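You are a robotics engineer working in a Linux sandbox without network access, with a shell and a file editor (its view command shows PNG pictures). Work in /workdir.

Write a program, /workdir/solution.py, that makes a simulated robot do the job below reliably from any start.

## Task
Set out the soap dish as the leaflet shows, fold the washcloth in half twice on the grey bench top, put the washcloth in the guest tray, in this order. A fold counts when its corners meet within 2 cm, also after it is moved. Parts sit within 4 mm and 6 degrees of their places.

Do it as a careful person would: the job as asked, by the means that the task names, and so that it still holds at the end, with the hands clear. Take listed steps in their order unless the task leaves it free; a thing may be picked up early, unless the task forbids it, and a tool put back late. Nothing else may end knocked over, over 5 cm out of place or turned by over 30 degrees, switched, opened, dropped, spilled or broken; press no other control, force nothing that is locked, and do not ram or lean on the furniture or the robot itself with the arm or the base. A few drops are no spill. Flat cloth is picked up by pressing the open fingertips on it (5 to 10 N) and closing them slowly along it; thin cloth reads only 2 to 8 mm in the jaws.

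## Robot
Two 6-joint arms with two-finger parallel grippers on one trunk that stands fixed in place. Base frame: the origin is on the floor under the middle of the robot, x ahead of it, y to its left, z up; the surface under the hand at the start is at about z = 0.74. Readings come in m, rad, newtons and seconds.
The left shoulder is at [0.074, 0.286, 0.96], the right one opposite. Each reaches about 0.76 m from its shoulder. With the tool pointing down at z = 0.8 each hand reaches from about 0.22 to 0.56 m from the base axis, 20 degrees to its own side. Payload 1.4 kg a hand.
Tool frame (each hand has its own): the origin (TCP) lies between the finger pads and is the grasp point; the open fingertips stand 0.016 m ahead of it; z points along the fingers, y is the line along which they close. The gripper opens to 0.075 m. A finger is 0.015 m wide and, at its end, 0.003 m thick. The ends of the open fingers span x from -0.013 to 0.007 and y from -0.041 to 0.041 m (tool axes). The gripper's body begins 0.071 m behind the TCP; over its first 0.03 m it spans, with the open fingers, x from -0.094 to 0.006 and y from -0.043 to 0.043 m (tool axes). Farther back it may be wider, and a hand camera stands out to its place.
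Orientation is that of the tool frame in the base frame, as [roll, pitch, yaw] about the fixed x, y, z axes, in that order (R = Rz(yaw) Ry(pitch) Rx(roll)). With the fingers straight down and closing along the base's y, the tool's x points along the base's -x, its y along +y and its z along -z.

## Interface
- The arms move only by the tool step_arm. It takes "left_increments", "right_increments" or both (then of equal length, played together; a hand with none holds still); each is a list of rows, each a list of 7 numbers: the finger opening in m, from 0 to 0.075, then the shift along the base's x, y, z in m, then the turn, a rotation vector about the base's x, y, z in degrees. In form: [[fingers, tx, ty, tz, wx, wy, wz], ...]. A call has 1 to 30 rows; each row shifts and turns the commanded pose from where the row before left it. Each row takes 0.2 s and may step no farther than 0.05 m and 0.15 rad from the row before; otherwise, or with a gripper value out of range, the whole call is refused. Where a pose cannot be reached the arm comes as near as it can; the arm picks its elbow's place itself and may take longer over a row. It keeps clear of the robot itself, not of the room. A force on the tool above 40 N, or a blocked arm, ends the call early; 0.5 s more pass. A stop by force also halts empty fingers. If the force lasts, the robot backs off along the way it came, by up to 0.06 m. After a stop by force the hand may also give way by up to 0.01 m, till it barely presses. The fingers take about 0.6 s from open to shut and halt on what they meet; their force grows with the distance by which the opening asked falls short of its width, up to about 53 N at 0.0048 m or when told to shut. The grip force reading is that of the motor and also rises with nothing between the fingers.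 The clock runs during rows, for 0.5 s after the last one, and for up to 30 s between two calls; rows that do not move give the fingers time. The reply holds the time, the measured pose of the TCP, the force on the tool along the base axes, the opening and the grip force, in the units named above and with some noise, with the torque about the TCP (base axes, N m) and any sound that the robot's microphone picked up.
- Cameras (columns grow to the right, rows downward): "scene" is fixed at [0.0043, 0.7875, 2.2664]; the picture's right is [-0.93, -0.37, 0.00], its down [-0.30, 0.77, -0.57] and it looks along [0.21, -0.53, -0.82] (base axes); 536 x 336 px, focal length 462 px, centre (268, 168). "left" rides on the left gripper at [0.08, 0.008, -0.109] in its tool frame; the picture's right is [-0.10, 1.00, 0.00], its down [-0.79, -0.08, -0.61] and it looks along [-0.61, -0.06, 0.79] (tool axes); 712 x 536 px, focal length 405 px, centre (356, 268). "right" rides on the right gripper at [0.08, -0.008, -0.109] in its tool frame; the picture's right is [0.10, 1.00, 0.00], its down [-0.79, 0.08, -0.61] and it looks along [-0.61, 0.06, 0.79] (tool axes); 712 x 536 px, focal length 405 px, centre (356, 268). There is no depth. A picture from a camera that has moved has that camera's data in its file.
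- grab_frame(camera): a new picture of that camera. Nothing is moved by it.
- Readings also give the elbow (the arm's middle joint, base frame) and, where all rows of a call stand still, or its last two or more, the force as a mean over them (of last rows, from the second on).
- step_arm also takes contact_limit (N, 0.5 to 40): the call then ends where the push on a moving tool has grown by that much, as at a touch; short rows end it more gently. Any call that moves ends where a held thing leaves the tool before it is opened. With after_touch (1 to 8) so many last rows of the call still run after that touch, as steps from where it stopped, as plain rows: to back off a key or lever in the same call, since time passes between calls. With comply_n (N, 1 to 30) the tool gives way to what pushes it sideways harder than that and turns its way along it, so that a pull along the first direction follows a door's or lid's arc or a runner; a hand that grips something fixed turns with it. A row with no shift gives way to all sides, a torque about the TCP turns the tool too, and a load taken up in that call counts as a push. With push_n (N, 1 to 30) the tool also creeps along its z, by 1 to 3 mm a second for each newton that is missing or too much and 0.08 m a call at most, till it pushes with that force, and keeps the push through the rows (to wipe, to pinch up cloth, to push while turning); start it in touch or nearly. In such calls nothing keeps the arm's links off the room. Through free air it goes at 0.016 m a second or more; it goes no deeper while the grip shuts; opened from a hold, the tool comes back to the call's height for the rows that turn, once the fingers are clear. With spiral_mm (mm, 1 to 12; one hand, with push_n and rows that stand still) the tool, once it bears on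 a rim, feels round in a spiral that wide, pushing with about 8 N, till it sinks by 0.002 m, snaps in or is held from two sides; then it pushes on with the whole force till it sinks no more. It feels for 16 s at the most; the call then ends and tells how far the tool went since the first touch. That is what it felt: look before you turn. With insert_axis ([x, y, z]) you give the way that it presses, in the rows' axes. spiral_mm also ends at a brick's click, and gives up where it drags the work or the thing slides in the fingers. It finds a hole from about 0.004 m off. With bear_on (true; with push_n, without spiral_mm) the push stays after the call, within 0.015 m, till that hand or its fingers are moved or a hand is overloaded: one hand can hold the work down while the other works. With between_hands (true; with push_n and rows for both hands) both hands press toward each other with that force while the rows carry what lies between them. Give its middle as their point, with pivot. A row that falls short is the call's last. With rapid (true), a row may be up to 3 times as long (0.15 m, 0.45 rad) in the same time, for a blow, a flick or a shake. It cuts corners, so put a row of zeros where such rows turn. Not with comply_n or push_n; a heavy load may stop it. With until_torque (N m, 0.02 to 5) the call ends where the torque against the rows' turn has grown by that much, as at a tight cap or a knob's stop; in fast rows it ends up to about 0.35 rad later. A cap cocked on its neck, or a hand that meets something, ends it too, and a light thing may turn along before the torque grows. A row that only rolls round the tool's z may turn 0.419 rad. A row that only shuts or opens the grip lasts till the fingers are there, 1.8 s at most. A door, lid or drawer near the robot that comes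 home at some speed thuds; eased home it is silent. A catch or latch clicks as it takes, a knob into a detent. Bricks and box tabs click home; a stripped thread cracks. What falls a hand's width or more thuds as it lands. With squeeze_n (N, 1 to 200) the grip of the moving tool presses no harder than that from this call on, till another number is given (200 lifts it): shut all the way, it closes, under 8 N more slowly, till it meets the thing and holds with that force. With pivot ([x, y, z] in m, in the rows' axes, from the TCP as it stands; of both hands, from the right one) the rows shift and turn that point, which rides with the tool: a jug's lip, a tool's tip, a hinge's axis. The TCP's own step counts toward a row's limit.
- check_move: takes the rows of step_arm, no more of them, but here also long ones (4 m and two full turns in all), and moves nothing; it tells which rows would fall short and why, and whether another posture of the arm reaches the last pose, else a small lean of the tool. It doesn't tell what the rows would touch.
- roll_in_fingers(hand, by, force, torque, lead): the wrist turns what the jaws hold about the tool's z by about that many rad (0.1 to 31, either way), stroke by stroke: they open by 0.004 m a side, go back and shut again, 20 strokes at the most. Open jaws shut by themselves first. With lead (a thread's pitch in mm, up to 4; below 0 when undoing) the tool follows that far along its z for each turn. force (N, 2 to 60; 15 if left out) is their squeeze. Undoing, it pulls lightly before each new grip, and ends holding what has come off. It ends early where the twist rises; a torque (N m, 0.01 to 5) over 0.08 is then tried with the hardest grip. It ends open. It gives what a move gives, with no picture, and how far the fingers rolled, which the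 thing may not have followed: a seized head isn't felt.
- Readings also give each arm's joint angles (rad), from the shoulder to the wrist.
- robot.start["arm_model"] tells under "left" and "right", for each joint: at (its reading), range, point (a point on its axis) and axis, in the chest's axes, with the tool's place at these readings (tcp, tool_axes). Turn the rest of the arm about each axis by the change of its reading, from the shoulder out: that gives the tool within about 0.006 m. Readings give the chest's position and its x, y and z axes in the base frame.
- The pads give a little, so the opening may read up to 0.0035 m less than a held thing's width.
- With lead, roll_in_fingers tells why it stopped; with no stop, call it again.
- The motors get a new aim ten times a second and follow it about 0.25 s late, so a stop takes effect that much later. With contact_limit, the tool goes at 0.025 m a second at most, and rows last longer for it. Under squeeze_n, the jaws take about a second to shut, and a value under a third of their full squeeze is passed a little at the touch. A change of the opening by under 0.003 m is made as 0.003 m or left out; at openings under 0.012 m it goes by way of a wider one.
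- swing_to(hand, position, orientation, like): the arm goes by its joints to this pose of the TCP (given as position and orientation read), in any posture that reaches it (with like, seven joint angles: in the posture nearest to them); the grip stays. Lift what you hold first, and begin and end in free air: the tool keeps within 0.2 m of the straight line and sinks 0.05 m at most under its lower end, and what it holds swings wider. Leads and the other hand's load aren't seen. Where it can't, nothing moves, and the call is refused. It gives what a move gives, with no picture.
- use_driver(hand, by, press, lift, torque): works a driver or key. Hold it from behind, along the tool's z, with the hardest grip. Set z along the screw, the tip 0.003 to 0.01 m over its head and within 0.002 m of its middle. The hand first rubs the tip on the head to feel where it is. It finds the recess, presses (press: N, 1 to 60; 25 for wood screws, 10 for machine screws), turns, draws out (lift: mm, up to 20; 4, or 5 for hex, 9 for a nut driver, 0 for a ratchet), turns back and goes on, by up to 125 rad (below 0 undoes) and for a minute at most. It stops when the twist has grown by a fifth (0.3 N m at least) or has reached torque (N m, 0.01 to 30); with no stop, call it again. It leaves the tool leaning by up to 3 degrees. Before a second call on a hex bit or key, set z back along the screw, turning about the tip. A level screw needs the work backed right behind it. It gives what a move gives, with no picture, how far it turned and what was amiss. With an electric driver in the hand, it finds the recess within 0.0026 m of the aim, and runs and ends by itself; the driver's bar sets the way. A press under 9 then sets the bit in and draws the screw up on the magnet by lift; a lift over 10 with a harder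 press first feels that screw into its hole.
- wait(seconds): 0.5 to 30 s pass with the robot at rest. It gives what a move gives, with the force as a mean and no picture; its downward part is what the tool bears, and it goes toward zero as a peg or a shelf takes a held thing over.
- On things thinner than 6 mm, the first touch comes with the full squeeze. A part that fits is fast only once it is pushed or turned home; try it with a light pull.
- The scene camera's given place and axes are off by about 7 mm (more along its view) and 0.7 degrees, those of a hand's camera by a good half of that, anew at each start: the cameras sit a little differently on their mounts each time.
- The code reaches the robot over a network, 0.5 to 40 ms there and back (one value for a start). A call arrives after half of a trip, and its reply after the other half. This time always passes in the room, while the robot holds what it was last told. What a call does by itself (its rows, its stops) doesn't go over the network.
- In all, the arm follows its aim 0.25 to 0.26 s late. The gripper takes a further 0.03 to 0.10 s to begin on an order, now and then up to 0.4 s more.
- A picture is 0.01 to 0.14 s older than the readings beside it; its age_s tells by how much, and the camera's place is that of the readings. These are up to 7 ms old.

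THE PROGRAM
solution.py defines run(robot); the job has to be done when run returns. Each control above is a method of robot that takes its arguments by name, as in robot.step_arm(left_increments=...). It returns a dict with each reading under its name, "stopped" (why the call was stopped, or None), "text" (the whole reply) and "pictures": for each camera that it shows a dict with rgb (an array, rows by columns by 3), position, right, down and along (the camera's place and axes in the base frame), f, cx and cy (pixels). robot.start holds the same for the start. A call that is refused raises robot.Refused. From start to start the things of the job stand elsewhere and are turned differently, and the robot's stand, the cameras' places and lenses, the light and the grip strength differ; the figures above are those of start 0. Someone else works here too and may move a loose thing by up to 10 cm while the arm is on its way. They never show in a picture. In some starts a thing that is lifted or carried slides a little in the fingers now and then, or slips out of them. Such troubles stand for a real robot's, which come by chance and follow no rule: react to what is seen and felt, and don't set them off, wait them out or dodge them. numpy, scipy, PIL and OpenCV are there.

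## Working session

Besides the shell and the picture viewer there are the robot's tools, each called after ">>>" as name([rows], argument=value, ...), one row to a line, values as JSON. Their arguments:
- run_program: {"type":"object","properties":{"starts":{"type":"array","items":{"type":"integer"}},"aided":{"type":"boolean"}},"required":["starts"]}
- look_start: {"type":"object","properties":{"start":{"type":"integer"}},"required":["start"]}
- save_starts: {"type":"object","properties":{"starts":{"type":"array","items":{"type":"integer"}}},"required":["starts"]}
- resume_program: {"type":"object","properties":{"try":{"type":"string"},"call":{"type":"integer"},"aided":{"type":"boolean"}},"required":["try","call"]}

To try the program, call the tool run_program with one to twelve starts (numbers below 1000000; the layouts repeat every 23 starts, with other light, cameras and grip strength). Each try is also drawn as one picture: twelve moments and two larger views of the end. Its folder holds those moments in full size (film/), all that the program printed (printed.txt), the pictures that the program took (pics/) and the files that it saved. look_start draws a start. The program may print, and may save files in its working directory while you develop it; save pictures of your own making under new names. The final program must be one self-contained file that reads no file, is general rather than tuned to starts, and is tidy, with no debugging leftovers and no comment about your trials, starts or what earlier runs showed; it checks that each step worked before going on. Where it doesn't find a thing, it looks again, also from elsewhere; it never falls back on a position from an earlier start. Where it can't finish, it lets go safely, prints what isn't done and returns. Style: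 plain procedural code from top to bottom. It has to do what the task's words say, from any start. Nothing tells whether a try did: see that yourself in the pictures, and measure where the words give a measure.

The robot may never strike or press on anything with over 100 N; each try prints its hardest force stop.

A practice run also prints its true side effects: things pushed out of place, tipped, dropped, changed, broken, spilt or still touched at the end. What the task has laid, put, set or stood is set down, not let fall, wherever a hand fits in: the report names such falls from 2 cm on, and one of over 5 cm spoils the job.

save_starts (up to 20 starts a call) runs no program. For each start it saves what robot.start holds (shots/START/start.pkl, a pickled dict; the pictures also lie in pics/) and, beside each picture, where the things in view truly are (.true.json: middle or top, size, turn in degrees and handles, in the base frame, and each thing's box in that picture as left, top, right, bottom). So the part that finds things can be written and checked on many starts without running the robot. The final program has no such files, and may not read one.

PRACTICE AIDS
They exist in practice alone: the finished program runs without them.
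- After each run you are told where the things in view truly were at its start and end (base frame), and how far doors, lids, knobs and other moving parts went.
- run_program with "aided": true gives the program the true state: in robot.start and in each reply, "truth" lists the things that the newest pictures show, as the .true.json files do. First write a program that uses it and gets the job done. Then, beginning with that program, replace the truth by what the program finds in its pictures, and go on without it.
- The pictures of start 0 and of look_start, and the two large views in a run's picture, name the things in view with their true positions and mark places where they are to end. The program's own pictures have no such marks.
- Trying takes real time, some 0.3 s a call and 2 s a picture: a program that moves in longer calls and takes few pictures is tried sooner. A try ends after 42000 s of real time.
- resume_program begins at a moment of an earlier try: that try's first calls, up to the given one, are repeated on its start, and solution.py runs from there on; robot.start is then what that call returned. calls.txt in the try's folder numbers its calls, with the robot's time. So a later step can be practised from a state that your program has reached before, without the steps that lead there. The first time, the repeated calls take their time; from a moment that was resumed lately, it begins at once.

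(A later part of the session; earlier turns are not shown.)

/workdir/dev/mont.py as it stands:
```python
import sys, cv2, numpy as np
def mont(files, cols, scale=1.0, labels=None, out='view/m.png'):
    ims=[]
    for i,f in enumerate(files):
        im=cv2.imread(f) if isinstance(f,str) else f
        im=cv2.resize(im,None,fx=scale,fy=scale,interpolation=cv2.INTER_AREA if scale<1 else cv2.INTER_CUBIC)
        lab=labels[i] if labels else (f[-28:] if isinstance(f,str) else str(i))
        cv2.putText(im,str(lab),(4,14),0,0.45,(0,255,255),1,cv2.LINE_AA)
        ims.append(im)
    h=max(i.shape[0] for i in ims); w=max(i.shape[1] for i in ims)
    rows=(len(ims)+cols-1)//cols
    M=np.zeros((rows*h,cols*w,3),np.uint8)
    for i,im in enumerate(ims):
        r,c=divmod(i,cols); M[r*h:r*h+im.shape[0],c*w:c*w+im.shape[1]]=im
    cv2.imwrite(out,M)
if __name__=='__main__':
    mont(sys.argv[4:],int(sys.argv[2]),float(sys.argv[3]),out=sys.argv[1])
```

```bash
cd /workdir/dev; time python3 f4.py 2>&1 | cut -c1-220
```

```text
032_start46 edge-tip [1000  -14  -15  -16  -18] true bottom-tip [-26. -26.] true top-tip [-11.  -9.] grip depth [11.  8.] tipz 23 off 1.5
032_start47 edge-tip [1000  -16  -18  -19  -20] true bottom-tip [-29. -22.] true top-tip [-13.  -5.] grip depth [12.  9.] tipz 25 off 1.5
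032_start48 edge-tip [1000  -18  -18  -17  -16] true bottom-tip [-12. -12.] true top-tip [-4. -2.] grip depth [13. 10.] tipz 23 off -3.0
032_start50 edge-tip [1000  -12  -16  -18  -21] true bottom-tip [-31. -34.] true top-tip [-18. -18.] grip depth [8. 7.] tipz 21 off 7.0
032_start52 edge-tip [1000  -20  -21  -22  -23] true bottom-tip [-24. -22.] true top-tip [-15. -10.] grip depth [19. 13.] tipz 22 off 1.5
032_start52 edge-tip [1000  -20  -22  -24  -26] true bottom-tip [-29. -24.] true top-tip [-13.  -9.] grip depth [16. 11.] tipz 24 off 1.5
032_start58 edge-tip [ -7  -8  -9 -10 -10] true bottom-tip [-14. -17.] true top-tip [-19. -16.] grip depth [9. 8.] tipz 21 off -9.5
032_start61 edge-tip [1000  -21  -22  -22  -22] true bottom-tip [-28. -26.] true top-tip [-12.  -8.] grip depth [6. 4.] tipz 26 off 2.5
032_start63 edge-tip [-14 -15 -16 -17 -18] true bottom-tip [-24. -17.] true top-tip [-9. -4.] grip depth [9. 6.] tipz 23 off -1.0
032_start65 edge-tip [1000  -11  -12  -14  -15] true bottom-tip [-24. -19.] true top-tip [-22. -17.] grip depth [11.  8.] tipz 23 off -7.5
032_start68 edge-tip [1000  -10  -10   -8   -8] true bottom-tip [-14. -11.] true top-tip [-24. -18.] grip depth [13.  7.] tipz 23 off -19.5
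041_start70 edge-tip [1000   -7   -8   -8   -9] true bottom-tip [ -9. -14.] true top-tip [-16.  -7.] grip depth [14. 16.] tipz 24 off -12.0
041_start72 edge-tip [-16 -18 -18 -18 -18] true bottom-tip [-17. -15.] true top-tip [-16.  -4.] grip depth [21. 20.] tipz 25 off -7.0
041_start74 edge-tip [-16 -18 -18 -17 -15] true bottom-tip [ -8. -13.] true top-tip [-26. -15.] grip depth [25. 26.] tipz 23 off 16.0
041_start76 edge-tip [1000  -15  -16  -16  -16] true bottom-tip [-11. -11.] true top-tip [-14.  -5.] grip depth [26. 23.] tipz 22 off -4.0
041_start77 edge-tip [1000  -10  -10  -11  -12] true bottom-tip [-25. -26.] true top-tip [-36.  17.] grip depth [20. 14.] tipz 27 off -84.5
041_start79 edge-tip [1000   -9  -10  -11  -12] true bottom-tip [-9. -8.] true top-tip [-14.  -7.] grip depth [22. 20.] tipz 24 off -10.5
041_start80 edge-tip [1000  -14  -15  -16  -17] true bottom-tip [-14. -19.] true top-tip [-2. -8.] grip depth [ 7. 19.] tipz 26 off -14.0
041_start83 edge-tip [1000   -3   -5   -6   -8] true bottom-tip [-13. -17.] true top-tip [-28.  22.] grip depth [22.  6.] tipz 23 off 14.0
041_start85 edge-tip [-12 -13 -13 -14 -14] true bottom-tip [ -7. -15.] true top-tip [-12.  -4.] grip depth [20. 27.] tipz 22 off -1.5
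041_start87 edge-tip [1000  -13  -14  -14  -14] true bottom-tip [-23. -24.] true top-tip [-20.  -4.] grip depth [11. 10.] tipz 24 off 3.0
041_start89 edge-tip [1000    1   -8  -10   -9] true bottom-tip [ -5. -12.] true top-tip [-19.   5.] grip depth [15. 12.] tipz 20 off -29.5
real	0m2.622s
user	0m2.650s
sys	0m0.133s
```

```bash
cd /workdir; cat src/20_see.py
```

```text
# ------------------------------------------------------------------ pictures

# Convex pieces of the finger on the tool's +y side (y from its pad), in the tool frame.
FINGER_CUTS = [(0.016, 0.0065, -0.008, 0.003), (-0.013, 0.006, -0.029, 0.007),
               (-0.052, 0.006, -0.058, 0.024), (-0.071, 0.004, -0.060, 0.025)]
APEX = np.array([0.0062, 0.0388, 0.0150])   # the corner of an open fingertip that the camera sees on top


def project(view, points):
    local = (points - view["pose"][0]) @ view["pose"][1]
    return local[..., :2] / np.maximum(local[..., 2:], 1e-3) * view["f"] + view["centre"]


def on_plane(view, pixels, z):
    rays = np.c_[(pixels - view["centre"]) / view["f"], np.ones(len(pixels))] @ view["pose"][1].T
    return view["pose"][0] + rays * ((z - view["pose"][0][2]) / np.minimum(rays[:, 2:], -1e-3))


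def sample(image, pixels):
    """Interpolated values of an image at pixels given as an array of rows by columns by 2."""
    pixels = pixels.astype(np.float32)
    return cv2.remap(image, pixels[..., 0], pixels[..., 1], cv2.INTER_LINEAR, borderMode=cv2.BORDER_REPLICATE)


def gripper_mask(view, hand, width):
    """Where the hand's own gripper hides the view."""
    mask = np.zeros(view["rgb"].shape[:2], np.uint8)
    pieces = [[(x, y, z) for x in (0.004, -0.06) for y in (-0.062, 0.062) for z in (-0.062, -0.085)]]
    for side in (-1, 1):
        cuts = [[(x, side * (width / 2 + y), z) for x in (near, far) for y in (0, thick)]
                for z, near, far, thick in FINGER_CUTS]
        pieces += [a + b for a, b in zip(cuts, cuts[1:])]
    for piece in pieces:
        pixels = project(view | {"pose": ARM[hand]["camera"]}, np.array(piece) - TIP)
        cv2.fillConvexPoly(mask, cv2.convexHull(pixels.round().astype(np.int32)), 1)
    return cv2.dilate(mask, np.ones((9, 9), np.uint8)) > 0


def make_view(picture, camera):
    rgb = np.asarray(picture["rgb"])
    view = {"camera": camera, "rgb": rgb, "f": picture["f"], "centre": np.array([picture["cx"], picture["cy"]]) - 0.5,
            "log": np.log(cv2.GaussianBlur(rgb.astype(np.float32), (0, 0), 0.8) + 6)}
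    if camera in HANDS:
        view.update(q=ARM[camera]["q"], width=ARM[camera]["width"])
        return refresh(view)
    return view | {"pose": camera_pose(picture), "blind": np.zeros(rgb.shape[:2], bool)}


def refresh(view):
    """Works out a hand camera's place with the present calibration."""
    hand = view["camera"]
    view["hand"] = tip_pose(hand, view["q"])
    view["pose"] = compose(view["hand"], ARM[hand]["camera"])
    view["blind"] = gripper_mask(view, hand, view["width"])
    return view


def look(camera):
    return make_view(ROBOT["link"].grab_frame(camera=camera)["pictures"][camera], camera)


def shade(view, weights):
    return view["log"] @ np.array(weights, np.float32)


def fingertip_pixel(view, guess):
    """The top of the dark fingertip near this pixel, if it stands out from what is behind it."""
    left, top = int(guess[0]) - 40, int(guess[1]) - 40
    patch = cv2.GaussianBlur(view["rgb"].max(2).astype(np.float32), (0, 0), 0.7)[top:top + 100, left:left + 80]
    patch = cv2.resize(patch, None, fx=4, fy=4)
    dark, light = np.percentile(patch[-60:], 15), np.median(patch[:200])
    mask = cv2.morphologyEx((patch < dark + 0.45 * (light - dark)).astype(np.uint8), cv2.MORPH_OPEN, np.ones((9, 9)))
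    labels = cv2.connectedComponents(mask)[1]
    if light < 1.6 * dark + 5 or not labels[-1].any():
        return None
    rows, columns = np.nonzero(labels == np.bincount(labels[-1][labels[-1] > 0]).argmax())
    cap = columns[rows < rows.min() + 10]
    if rows.min() < 8 or np.ptp(cap) > 50:
        return None
    return np.array([left + (cap.mean() + 0.5) / 4 - 0.5, top + rows.min() / 4 - 0.5])


def calibrate_camera(hand, views):
    """Finds how the camera sits on the gripper from where it sees the open fingertips."""
    mount, corners = ARM[hand]["camera"], APEX * [[1, -1, 1], [1, 1, 1]] - TIP
    typical = {"rgb": np.median([view["rgb"] for view in views], axis=0)}
    seen = []
    for guess in project(views[0] | {"pose": mount}, corners):
        found = [p for p in (fingertip_pixel(view, guess) for view in views + [typical]) if p is not None]
        if not found:
            return False
        seen.append(np.median(found, axis=0))

    def moved(x):
        return mount[0] + x[:3], mount[1] @ yaw_matrix(x[3])

    change = least_squares(lambda x: (project(views[0] | {"pose": moved(x)}, corners) - seen).ravel(),
                           np.zeros(4), x_scale=0.01).x
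    if np.linalg.norm(change[:3]) > 0.02 or abs(change[3]) > 2 * DEG:
        return False
    ARM[hand]["camera"] = moved(change)
    return True


# ------------------------------------------------------------------ shapes of the things

# Weights of log red, green and blue that are high on a material.
WOODY, BRIGHT, WHITE = (1, 0, -1), (1 / 3, 1 / 3, 1 / 3), (0, 0.3, 0.7)
BROWN, PINK, GREEN = (1, -0.7, -0.45), (1, -2, 1), (-1, 1.5, -0.5)
BROWN_ON_WOOD = (1.15, -1.95, 0.95)
TRAY_FLOOR, DECK, POCKET_Y, WELL_Y, WELL = 0.005, 0.013, 0.100, -0.039, 0.194
X, Y, Z = np.eye(3)


def edge_points(a, b, faces, weights, radius=0.0, crease=False):
    """Points along an edge between two faces. A crease shows from every side, others only as an outline."""
    a, b = np.array(a, float), np.array(b, float)
    count = max(2, round(np.linalg.norm(b - a) / 0.004))
    return [(a + (b - a) * (i + 0.5) / count - radius * (faces[0] + faces[1]), unit(b - a), *faces,
             weights, radius, crease) for i in range(count)]


def ring_points(half, y, z, level, facing, weights, radius=0.0, trim=0.0, crease=False):
    """The four edges of a level rectangle; facing is 1 for a block and -1 for a hole."""
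    points = []
    for s in (-1, 1):
        points += edge_points((s * half[0], y - half[1] + trim, z), (s * half[0], y + half[1] - trim, z),
                              (level, facing * s * X), weights, radius, crease)
        points += edge_points((trim - half[0], y + s * half[1], z), (half[0] - trim, y + s * half[1], z),
                              (level, facing * s * Y), weights, radius, crease)
    return points


def block_points(size, weights, radius, corner):
    half = np.array(size[:2]) / 2
    points = ring_points(half, 0, size[2], Z, 1, weights, radius, corner)
    points += ring_points(half, 0, 0, -Z, 1, weights, radius, corner)
    for sx, sy in ((1, 1), (1, -1), (-1, 1), (-1, -1)):
        x, y = sx * half[0], sy * half[1]
        points += edge_points((x, y, radius), (x, y, size[2] - radius), (sx * X, sy * Y), weights, corner)
    return points


def shape(size, boxes, points, tone, period):
    names = ("point", "along", "face", "other face", "weights", "radius", "crease")
    return {"size": np.array(size), "boxes": np.array(boxes, float), "tone": tone, "period": period,
            **{name: np.array(values) for name, values in zip(names, zip(*points))}}


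def tray_shape(w=0.103, n=0.142, h=0.026, wall=0.006, pocket=(0.0485, 0.030)):
    front = WELL_Y + WELL / 2
    boxes = [[(-w, -n, 0), (wall - w, n, h)], [(w - wall, -n, 0), (w, n, h)], [(-w, -n, 0), (w, wall - n, h)],
             [(-w, -n, 0), (w, n, TRAY_FLOOR)], [(-w, front, 0), (w, POCKET_Y - pocket[1], DECK)],
             [(-w, POCKET_Y + pocket[1], 0), (w, n, DECK)], [(-w, front, 0), (-pocket[0], n, DECK)],
             [(pocket[0], front, 0), (w, n, DECK)]]
    points = ring_points((w, n), 0, 0, -Z, 1, WOODY) + ring_points(pocket, POCKET_Y, DECK, Z, -1, BRIGHT, crease=True)
    for s in (-1, 1):
        points += edge_points((s * w, -n, h), (s * w, n, h), (Z, s * X), WOODY)
        points += edge_points((s * (w - wall), wall - n, h), (s * (w - wall), n, h), (Z, -s * X), BRIGHT, crease=True)
    points += edge_points((-w, -n, h), (w, -n, h), (Z, -Y), WOODY)
    points += edge_points((wall - w, n, DECK), (w - wall, n, DECK), (Z, Y), WOODY)
    points += edge_points((wall - w, wall - n, h), (w - wall, wall - n, h), (Z, Y), BRIGHT, crease=True)
    points += edge_points((wall - w, front, DECK), (w - wall, front, DECK), (Z, -Y), BRIGHT, crease=True)
    return shape((2 * w, 2 * n, h), boxes, points, (WOODY, 0.35), 2 * np.pi)


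def dish_shape(n=0.0475, w=0.029, h=0.0185, wall=0.0028, radius=0.001, corner=0.004):
    boxes = [[(-n, -w, 0), (n, w, 0.004)], [(-n, -w, 0), (wall - n, w, h)], [(n - wall, -w, 0), (n, w, h)],
             [(-n, -w, 0), (n, wall - w, h)], [(-n, w - wall, 0), (n, w, h)]]
    points = block_points((2 * n, 2 * w, h), WHITE, radius, corner)
    points += ring_points((n - wall, w - wall), 0, h, Z, -1, WHITE, radius, wall)
    return shape((2 * n, 2 * w, h), boxes, points, None, np.pi)


def rest_shape(n=0.042, w=0.0235, h=0.022, runner=0.0078, step=0.014, slat=0.0092, pitch=0.01875, radius=0.0008):
    boxes, points = [], []
    for s in (-1, 1):
        y = s * (w - runner / 2)
        boxes.append([(-n, y - runner / 2, 0), (n, y + runner / 2, step)])
        points += [(p[0] + y * Y, *p[1:]) for p in block_points((2 * n, runner, step), BROWN, radius, radius)]
    for x in pitch * np.arange(-2, 3):
        boxes.append([(x - slat / 2, -w, step), (x + slat / 2, w, h)])
        points += [(p[0] + (x, 0, step), *p[1:]) for p in block_points((slat, 2 * w, h - step), BROWN, radius, radius)]
    return shape((2 * n, 2 * w, h), boxes, points, ((1, -0.7, -0.3), 0.2), np.pi)


def soap_shape(n=0.0372, w=0.0218, h=0.026, radius=0.0065):
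    return shape((2 * n, 2 * w, h), [[(-n, -w, 0), (n, w, h)]], block_points((2 * n, 2 * w, h), PINK, radius, radius),
                 (PINK, 0.2), np.pi)


SHAPES = {"tray": tray_shape(), "dish": dish_shape(), "rest": rest_shape(), "soap": soap_shape()}
PARTS = ("dish", "rest", "soap")


# ------------------------------------------------------------------ measuring a thing by its edges

BLOOM = 0.4   # pixels by which blur moves an edge to its dark side, for each unit of its steepness


def rays_hit(boxes, eye, points, near, far):
    """Whether the lines of sight through the points meet a box between two multiples of their length."""
    rays = points - eye + 1e-9
    a, b = (boxes[:, None, 0] - eye) / rays, (boxes[:, None, 1] - eye) / rays
    enter, leave = np.minimum(a, b).max(2), np.maximum(a, b).min(2)
    return ((enter < leave) & (leave > near) & (enter < far)).any(0)


def on_wood(point):
    """Whether a part at this point has the tray's wood around it, and not the bench top or the dish."""
    local = ((point - THINGS["tray"][0]) @ THINGS["tray"][1])[:2]
    return (abs(local) < SHAPES["tray"]["size"][:2] / 2).all() and np.linalg.norm(local - [0, POCKET_Y]) > 0.035


def visible_edges(view, name, pose, others):
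    """The points of a thing's edges that this view shows, with their outward normals and colour weights."""
    form = SHAPES[name]
    eye = pose[1].T @ (view["pose"][0] - pose[0])
    sight = unit(form["point"] - eye)
    normal = unit(np.cross(form["along"], sight))
    outline = (sight * form["face"]).sum(1) * (sight * form["other face"]).sum(1) < 0
    outwards = np.where(form["crease"][:, None], form["other face"], form["face"] + form["other face"])
    normal *= np.sign((normal * outwards).sum(1))[:, None]
    points = form["point"] + normal * form["radius"][:, None]
    beside = points + normal * (0.0004 + 0.45 * form["radius"][:, None])
    if name == "dish":
        hidden = rays_hit(form["boxes"], eye, beside, 0, 1.02)
    else:
        hidden = rays_hit(form["boxes"], eye, beside + normal * 0.001, 0, 9) | rays_hit(form["boxes"], eye, beside, 0, 9)
    covered = rays_hit(form["boxes"], eye, points + 0.0004 * Z, 0, 0.995)
    shown = np.where(form["crease"], ~covered, outline & ~hidden)
    points, normal = pose[0] + points[shown] @ pose[1].T, normal[shown] @ pose[1].T
    pixels = project(view, points)
    height, width = view["blind"].shape
    free = (pixels > 4).all(1) & (pixels < [width - 5, height - 5]).all(1)
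    free &= (points - view["pose"][0]) @ view["pose"][1][:, 2] > 0.03
    free[free] &= ~view["blind"][pixels[free, 1].astype(int), pixels[free, 0].astype(int)]
    for other, (position, axes) in others.items():
        boxes = SHAPES[other]["boxes"] + np.array([[-1, -1, 0], [1, 1, 1]]) * (0.0 if other == "tray" else 0.0012)
        free &= ~rays_hit(boxes, axes.T @ (view["pose"][0] - position), (points - position) @ axes, 0, 1)
    weights = form["weights"][shown][free]
    return points[free], normal[free], 0 * weights + BROWN_ON_WOOD if name == "rest" and on_wood(pose[0]) else weights


def edge_profiles(view, name, pose, others, reach):
    """For each visible edge point: how sharply the thing's colour ends along its normal, in steps of half
    a pixel, how many pixels the point moves that way when the thing shifts or turns, and how far the
    brighter side seems to spill over the edge."""
    points, normals, weights = visible_edges(view, name, pose, others)
    if len(points) < 15:
        return None
    pixels = project(view, points)
    across = (project(view, points + 1e-4 * normals) - pixels) / 1e-4
    levers, directions = (points - pose[0]) @ pose[1], normals @ pose[1]
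    slopes = np.c_[directions, np.cross(levers, directions)] * np.linalg.norm(across, axis=1)[:, None]
    steps = np.arange(-reach - 1.5, reach + 1.6, 0.5)
    line = pixels[:, None] + unit(across)[:, None] * steps[:, None]
    along = unit(across)[:, None, ::-1] * [1, -1]
    colours = np.mean([sample(view["log"], line + along * shift) for shift in (-2.4, -1.2, 0, 1.2, 2.4)], axis=0)
    falls = np.pad(colours[:, :-4] - colours[:, 4:], ((0, 0), (2, 2), (0, 0)))
    fall = (falls * weights[:, None]).sum(2)
    fall[sample(view["blind"].astype(np.float32), line) > 0] = 0
    return steps, fall, slopes, BLOOM * (falls * abs(weights[:, None])).sum(2) / abs(weights).sum(1)[:, None]


def edge_offsets(steps, fall, bloom, reach):
    """How far from each point the picture's edge lies, in pixels; NaN where none shows."""
    best = np.clip((fall * np.exp(-0.5 * (steps / reach) ** 2)).argmax(1), 3, len(steps) - 4)
    before, peak, after = (fall[np.arange(len(best)), best + i] for i in (-1, 0, 1))
    offsets = steps[best] + 0.25 * np.clip((before - after) / np.minimum(before - 2 * peak + after, -1e-6), -1, 1)
    offsets -= bloom[np.arange(len(best)), best]
    return np.where((peak > 0.06) & (before > 0) & (after > 0) & (peak >= np.maximum(before, after)), offsets, np.nan)


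def best_shift(view, name, pose, spread, search, others):
    """Tries all small shifts and level turns of a thing, and gives the pose at which most edges meet."""
    sight = (pose[0] - view["pose"][0]) @ pose[1]
    edges = edge_profiles(view, name, pose, others, 1.5 * search * view["f"] / np.linalg.norm(sight) + 8)
    if not edges:
        return pose
    steps, fall, slopes, _ = edges
    shifts = np.linspace(-search, search, 17)
    x, y, depth, yaw = (a.ravel() for a in np.meshgrid(shifts, shifts, np.linspace(-2, 2, 5) * spread[2],
                                                       np.linspace(-5, 5, 9) * DEG))
    moves = np.c_[np.c_[x, y, 0 * x] + np.outer(depth, sight / max(abs(sight[2]), 0.6 * np.linalg.norm(sight))),
                  np.outer(yaw, Z)]
    index = np.clip(np.round((moves @ slopes.T - steps[0]) * 2).astype(int), 0, len(steps) - 1)
    best = moves[np.tanh(fall / 0.2)[np.arange(len(fall)), index].sum(1).argmax()]
    return compose(pose, (best[:3], turn(best[3:])))


def fit(view, name, pose, spread, search=0.006, others=None):
    """Lays a thing's edges on those of the picture, starting from a pose that is known to about spread
    (shift and turn in its own axes). Gives the pose, the share of edge points that fit and their normal
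    equations, or None if too little of it shows."""
    prior, others, reach = pose, others or {}, 3.5
    if name == "tray":
        reach = max(reach, search * view["f"] / np.linalg.norm(pose[0] - view["pose"][0]))
    else:
        pose = best_shift(view, name, pose, spread, search, others)
    for reach in [max(2.5, reach * 0.7 ** i) for i in range(3 + int(np.log(reach / 2.5) / 0.357))]:
        edges = edge_profiles(view, name, pose, others, reach)
        if not edges:
            return None
        offsets = edge_offsets(*edges[:2], edges[3], reach)
        found = ~np.isnan(offsets)
        offsets, slopes = offsets[found], edges[2][found]
        away = np.r_[pose[1].T @ (pose[0] - prior[0]), turn_of(prior[1].T @ pose[1])]
        step = np.zeros(6)
        for width in np.array([1.0, 0.5, 0.3, 0.25, 0.25]) * reach:
            weight = 1 / (1 + ((offsets - slopes @ step) / width) ** 2) ** 2 / max(1.0, reach / 4) ** 2
            normal = slopes.T @ (slopes * weight[:, None])
            step = np.linalg.solve(normal + np.diag(spread ** -2.0), slopes.T @ (weight * offsets) - away / spread ** 2)
        pose = compose(pose, (step[:3], turn(step[3:])))
    rest = offsets - slopes @ step
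    near = abs(rest) < np.maximum(1.0, 0.0005 * np.linalg.norm(slopes[:, :3], axis=1))
    return {"pose": pose, "share": near.sum() / len(found), "count": len(found),
            "normal": normal, "pull": slopes.T @ (weight * rest)}


def least_share(name, place):
    """The share of its edges that has to fit for a thing to count as seen."""
    return 0.5 if name != "rest" else 0.32 if on_wood(place) else 0.42


def best_fit(view, name, starts, spread, search, others, share, count):
    """The best of the fits from these starts, if it has at least this share of at least so many points."""
    fits = [fit(view, name, start, spread, search, others) for start in starts]
    dbg("fits", name, view["camera"], [f and (round(float(f["share"]), 2), f["count"]) for f in fits])
    return max((f for f in fits if f and f["share"] > share and f["count"] > count),
               key=lambda f: f["share"], default=None)


# ------------------------------------------------------------------ searching the bench

CELL = 0.002


def grid_over(low, high, cell=CELL):
    return np.stack(np.meshgrid(*(np.arange(a, b, cell) for a, b in zip(low, high)), indexing="ij"), -1)


GRID = grid_over((0.12, -0.70), (0.86, 0.56))


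def bench_margin(points):
    """How far these points lie inside the bench top's front and left edges."""
    return np.minimum(points[..., 0] - BENCH.get("front", 0.0), BENCH.get("left", 1.0) - points[..., 1])


def from_above(view, image, z, grid=GRID):
    """An image redrawn on a grid at the level z, and how well the view shows each cell."""
    points = np.dstack([grid, np.full(grid.shape[:2], z)])
    pixels = project(view, points)
    clear = np.pad(~view["blind"][2:-2, 2:-2], 2).astype(np.float32)
    rays = points - view["pose"][0]
    steep = -rays[..., 2] / np.linalg.norm(rays, axis=2)
    shown = (sample(clear, pixels) > 0.99) & (rays @ view["pose"][1][:, 2] > 0.03) & (steep > 0.3)
    return sample(image, pixels), (shown * steep ** 2).astype(np.float32)


def colourful(view):
    """How far each pixel's colour is from the bench top's grey."""
    tint = cv2.blur(view["log"] - view["log"].mean(2, keepdims=True), (3, 3))
    some = tint[::4, ::4][~view["blind"][::4, ::4]]
    return np.linalg.norm(tint - np.median(some[np.linalg.norm(some, axis=1) <= np.percentile(np.linalg.norm(some, axis=1), 40)], axis=0), axis=2)


def evidence(views, name, level, grid):
    """For each cell, between -1 and 1: whether it looks like this thing, standing at that level."""
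    form, total, weight = SHAPES[name], 0.0, 0.15
    for view in views:
        if form["tone"]:
            weights, threshold = form["tone"]
            tone, shown = from_above(view, shade(view, weights), level + form["size"][2] * 0.6, grid)
            vote = np.clip((tone - threshold) / (0.4 * threshold), -1, 1)
            if name == "rest":
                light, _ = from_above(view, shade(view, BRIGHT), level + form["size"][2] * 0.6, grid)
                usual = np.percentile(light[shown > 0], 70) if shown.any() else 0.0
                hue, _ = from_above(view, shade(view, PINK), level + form["size"][2] * 0.6, grid)
                vote = np.minimum(vote, np.clip(np.minimum((usual - 0.35 - light) / 0.15, (hue + 0.15) / 0.1), -1, 1))
        else:
            light, shown = from_above(view, shade(view, WHITE), level + form["size"][2], grid)
            ridge = cv2.morphologyEx(light, cv2.MORPH_TOPHAT, np.ones((6, 6), np.uint8))
            vote = cv2.dilate(np.clip(ridge / 0.07 - 1, -1, 1), np.ones((3, 3), np.uint8))
            vote[from_above(view, colourful(view), level + form["size"][2], grid)[0] > 0.15] = -1
        total, weight = total + vote * shown, weight + shown
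    return (total / weight).astype(np.float32)


def template(name, yaw):
    size = SHAPES[name]["size"]
    half = int((np.hypot(size[0], size[1]) / 2 + 0.03) / CELL)
    cells = np.stack(np.meshgrid(*[np.arange(-half, half + 1) * CELL] * 2, indexing="ij"), -1)
    outside = (abs(cells @ yaw_matrix(yaw)[:2, :2]) - size[:2] / 2).max(2)
    if name == "dish":
        on, off = abs(outside + 0.0015) < 0.002, (abs(outside + 0.0015) > 0.009) & (outside < 0.018)
    else:
        on, off = outside < 0, (outside > 0.006) & (outside < 0.022)
    return (on / on.sum() - off / off.sum()).astype(np.float32) / 2


def candidates(views, name, count, middle=(0.47, -0.05), radius=0.5, level=BENCH_Z):
    """The likeliest poses of a thing within radius of middle, best first."""
    span = radius + SHAPES[name]["size"][:2].max()
    grid = grid_over(np.maximum(np.array(middle[:2]) - span, GRID[0, 0]),
                     np.minimum(np.array(middle[:2]) + span, GRID[-1, -1]))
    votes = evidence(views, name, level, grid)
    yaws = np.arange(0, np.pi, 6 * DEG)
    scores = np.array([cv2.filter2D(votes, -1, template(name, yaw), borderType=cv2.BORDER_CONSTANT) for yaw in yaws])
    allowed = (np.linalg.norm(grid - middle[:2], axis=2) < radius) & (bench_margin(grid) > 0)
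    best, poses = np.where(allowed, scores.max(0), -1), []
    while len(poses) < count and best.max() > 0.12:
        i, j = np.unravel_index(best.argmax(), best.shape)
        poses.append(flat_pose(*grid[i, j], level, yaws[scores[:, i, j].argmax()]))
        dbg("candidate", name, best[i, j], ps(poses[-1])) if radius > 0.2 else 0
        best[np.linalg.norm(grid - grid[i, j], axis=2) < 0.04] = -1
    return poses


# ------------------------------------------------------------------ calibration

def is_calibrated(hand):
    return sum(sight["hand"] == hand for sight in SIGHTS) >= 4


def note_sight(view, name, found):
    """Keeps a measurement of a thing that lies on the bench; it is one landmark until it is moved."""
    fresh = {"place": np.r_[found["pose"][0][:2], yaw_of(found["pose"][1])]}
    sight = {"hand": view["camera"], "q": view["q"], "mark": MARKS.setdefault(name, fresh),
             "normal": found["normal"], "pull": found["pull"], "seen": compose(inverse(view["pose"]), found["pose"]),
             "depth": 0.002 if name == "tray" else 0.008}
    SIGHTS.append(sight)
    calibrate()
    if sight["misfit"] > 40:
        dbg("new mark", name, sight["misfit"], fresh["place"], MARKS[name]["place"])
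        sight["mark"] = MARKS[name] = fresh
        calibrate()


def levelled(pose, z):
    return flat_pose(pose[0][0], pose[0][1], z, yaw_of(pose[1]))


def calibrate():
    """Fits the errors of both arms, and the places of the landmarks, to all sights."""
    marks = list({id(sight["mark"]): sight["mark"] for sight in SIGHTS}.values())
    column = {id(mark): 2 * len(ERROR_SPREAD) + 3 * i for i, mark in enumerate(marks)}
    play = np.array([0.1, 0.1, 0.1, 0.25, 0.25, 0.25]) * DEG
    for lenience in (100.0, 10.0, 3.0, 1.0, 1.0):
        stiffness = np.r_[np.tile(ERROR_SPREAD ** -2.0, 2), np.ones(3 * len(marks))]
        normal = np.diag(stiffness)
        pull = -stiffness * np.r_[ARM["left"]["error"], ARM["right"]["error"], np.zeros(3 * len(marks))]
        for sight in SIGHTS:
            hand, place = sight["hand"], sight["mark"]["place"]
            tips, twists = tip_pose(hand, sight["q"], True)
            position, axes = compose(compose(tips, ARM[hand]["camera"]), sight["seen"])
            gap = np.r_[axes.T @ (np.r_[place[:2], BENCH_Z] - position), turn_of(axes.T @ yaw_matrix(place[2]))]
            carried = np.r_[axes.T @ (twists[:3] + np.cross(twists[3:].T, position - tips[0]).T), axes.T @ twists[3:]]
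            slopes = np.zeros((6, len(pull)))
            first = HANDS.index(hand) * len(ERROR_SPREAD)
            slopes[:, first:first + len(ERROR_SPREAD)] = -carried
            first = column[id(sight["mark"])]
            slopes[:3, first:first + 2], slopes[3:, first + 2] = axes.T[:, :2], axes[2]
            depth = np.r_[sight["seen"][0] @ sight["seen"][1], 0, 0, 0] * sight["depth"]
            noise = ((carried[:, :6] * play ** 2) @ carried[:, :6].T + np.outer(depth, depth)
                     + np.diag([0.0007 ** 2] * 3 + [(0.2 * DEG) ** 2] * 3))
            soften = np.linalg.inv(np.eye(6) + sight["normal"] @ noise)
            weight = soften @ sight["normal"]
            force = soften @ sight["pull"] - weight @ gap
            sight["misfit"] = force @ np.linalg.solve(weight + np.eye(6), force)
            trust = 1 / (1 + sight["misfit"] / (12 * lenience))
            normal += trust * slopes.T @ weight @ slopes
            pull += trust * slopes.T @ force
        step = np.linalg.solve(normal, pull)
        for hand, change in zip(HANDS, step[:2 * len(ERROR_SPREAD)].reshape(2, -1)):
            ARM[hand]["error"] = ARM[hand]["error"] + change
        for mark in marks:
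            mark["place"] = mark["place"] + step[column[id(mark)]:][:3]
    for name, mark in MARKS.items():
        THINGS[name] = flat_pose(*mark["place"][:2], BENCH_Z, mark["place"][2])
```

```bash
cd /workdir; ls -t dev | head -60; cat dev/lib.py; cat dev/ways.py
```

```text
f5.py
f4.py
f3.py
layouts.pkl
leaf.py
ways.py
e16.py
st9b.py
st9.py
st8.py
plans.pkl
st7.py
st2.py
st6.py
fake.py
hooks.py
st5.py
pairs.pkl
st4.py
st3.py
st1.py
states.pkl
mkset.py
q2.py
variant.txt
x15.py
e14.py
e15.py
f2.py
box47.pkl
last.py
t_reach.py
e13.py
c32.py
t_ev.py
p32b.py
t_loose.py
t_loose2.py
p32.py
pt.py
t_g2.py
pn.py
sp.py
e12.py
t_tow.py
t_guard.py
t_heap.py
e11.py
x14.py
50_cloth_old.txt
t24.py
x13.py
hp.py
x12.py
x11.py
e10.py
cl.sh
x9.py
e9.py
ed.py
import glob,pickle,sys,json,os
for _f in sorted(glob.glob('/workdir/src/*.py')): exec(compile(open(_f).read(),_f,'exec'))
np.set_printoptions(precision=4,suppress=True,linewidth=200)
from mont import mont
class Fake:
    def __init__(s,st): s.start=st
def shot(s): return pickle.load(open(f'/workdir/shots/{s}/start.pkl','rb'))
NAMES={'tray':'guest tray','dish':'soap dish','rest':'slatted soap rest','soap':'soap bar'}
def truth_poses(things):
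    o={}
    for n,m in NAMES.items():
        for t in things:
            if t['name']==m and 'centre' in t: o[n]=flat_pose(*t['centre'][:2],t['foot_top_z'][0],t['yaw']*DEG)
    return o
def layout(s):
    T=json.load(open(f'/workdir/shots/{s%23}/pics/000_scene.true.json'))['things'];return truth_poses(T),T
def overlay(view,items,im=None,zoom=1):
    im=cv2.resize(view['rgb'][...,::-1],None,fx=zoom,fy=zoom,interpolation=cv2.INTER_CUBIC) if im is None else im
    for name,pose,col in items:
        P,_,_=visible_edges(view,name,pose,{})
        for u in (project(view,P)+0.5)*zoom-0.5: cv2.circle(im,(int(round(u[0])),int(round(u[1]))),0 if zoom<2 else 1,col,-1)
    return im
def dbg(*a): print(*[(f'{x:.4f}' if isinstance(x,(float,np.floating)) else x) for x in a])
def checkpoint(n): pass
def ps(p): return f'({p[0][0]:.4f} {p[0][1]:.4f} {p[0][2]:.4f} | {yaw_of(p[1])/DEG:.1f})'
def load_run(run,fresh=True):
    d=f'/workdir/runs/{run}'
    arm,vs=pickle.load(open(d+'/views.pkl','rb'))
    ARM.clear();ARM.update(arm);THINGS.clear();MARKS.clear();SIGHTS.clear()
    files=[f for f in sorted(glob.glob(d+'/pics/*.png'),key=lambda f:int(os.path.basename(f).split('_')[0])) if not os.path.basename(f).startswith('000')]
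    out=[]
    for v,f in zip(vs,files):
        assert f.endswith(v['camera']+'.png'),(f,v['camera'])
        rgb=cv2.imread(f)[...,::-1].copy()
        w=dict(v,rgb=rgb,file=f,log=np.log(cv2.GaussianBlur(rgb.astype(np.float32),(0,0),0.8)+6))
        w['true']=truth_poses(list(v['truth'].values()))
        if v['camera'] in HANDS:
            h=v['camera']; ARM[h]['error']=v['error'][h]; ARM[h]['camera']=v['mount'][h]; refresh(w)
        else: w['blind']=np.zeros(rgb.shape[:2],bool)
        out.append(w)
    return out
def use(v):
    for h in HANDS: ARM[h]['error']=v['error'][h]; ARM[h]['camera']=v['mount'][h]; ARM[h]['q']=v['qs'][h]; ARM[h]['width']=v['widths'][h]
    BENCH.update(v.get('bench',{}))
def true_lie(n): return ''
import json
for k in range(23):
    tr = json.load(open(glob.glob(f'/workdir/shots/{k}/pics/*scene.true.json')[0]))
    tr = tr if isinstance(tr, list) else tr.get('things') or tr.get('truth')
    t = [x for x in tr if x['name'] == 'guest tray' and 'centre' in x][0]
    THINGS['tray'] = flat_pose(*t['centre'][:2], BENCH_Z, t['yaw'] * DEG)
    dbg(k); path_into_tray()
```

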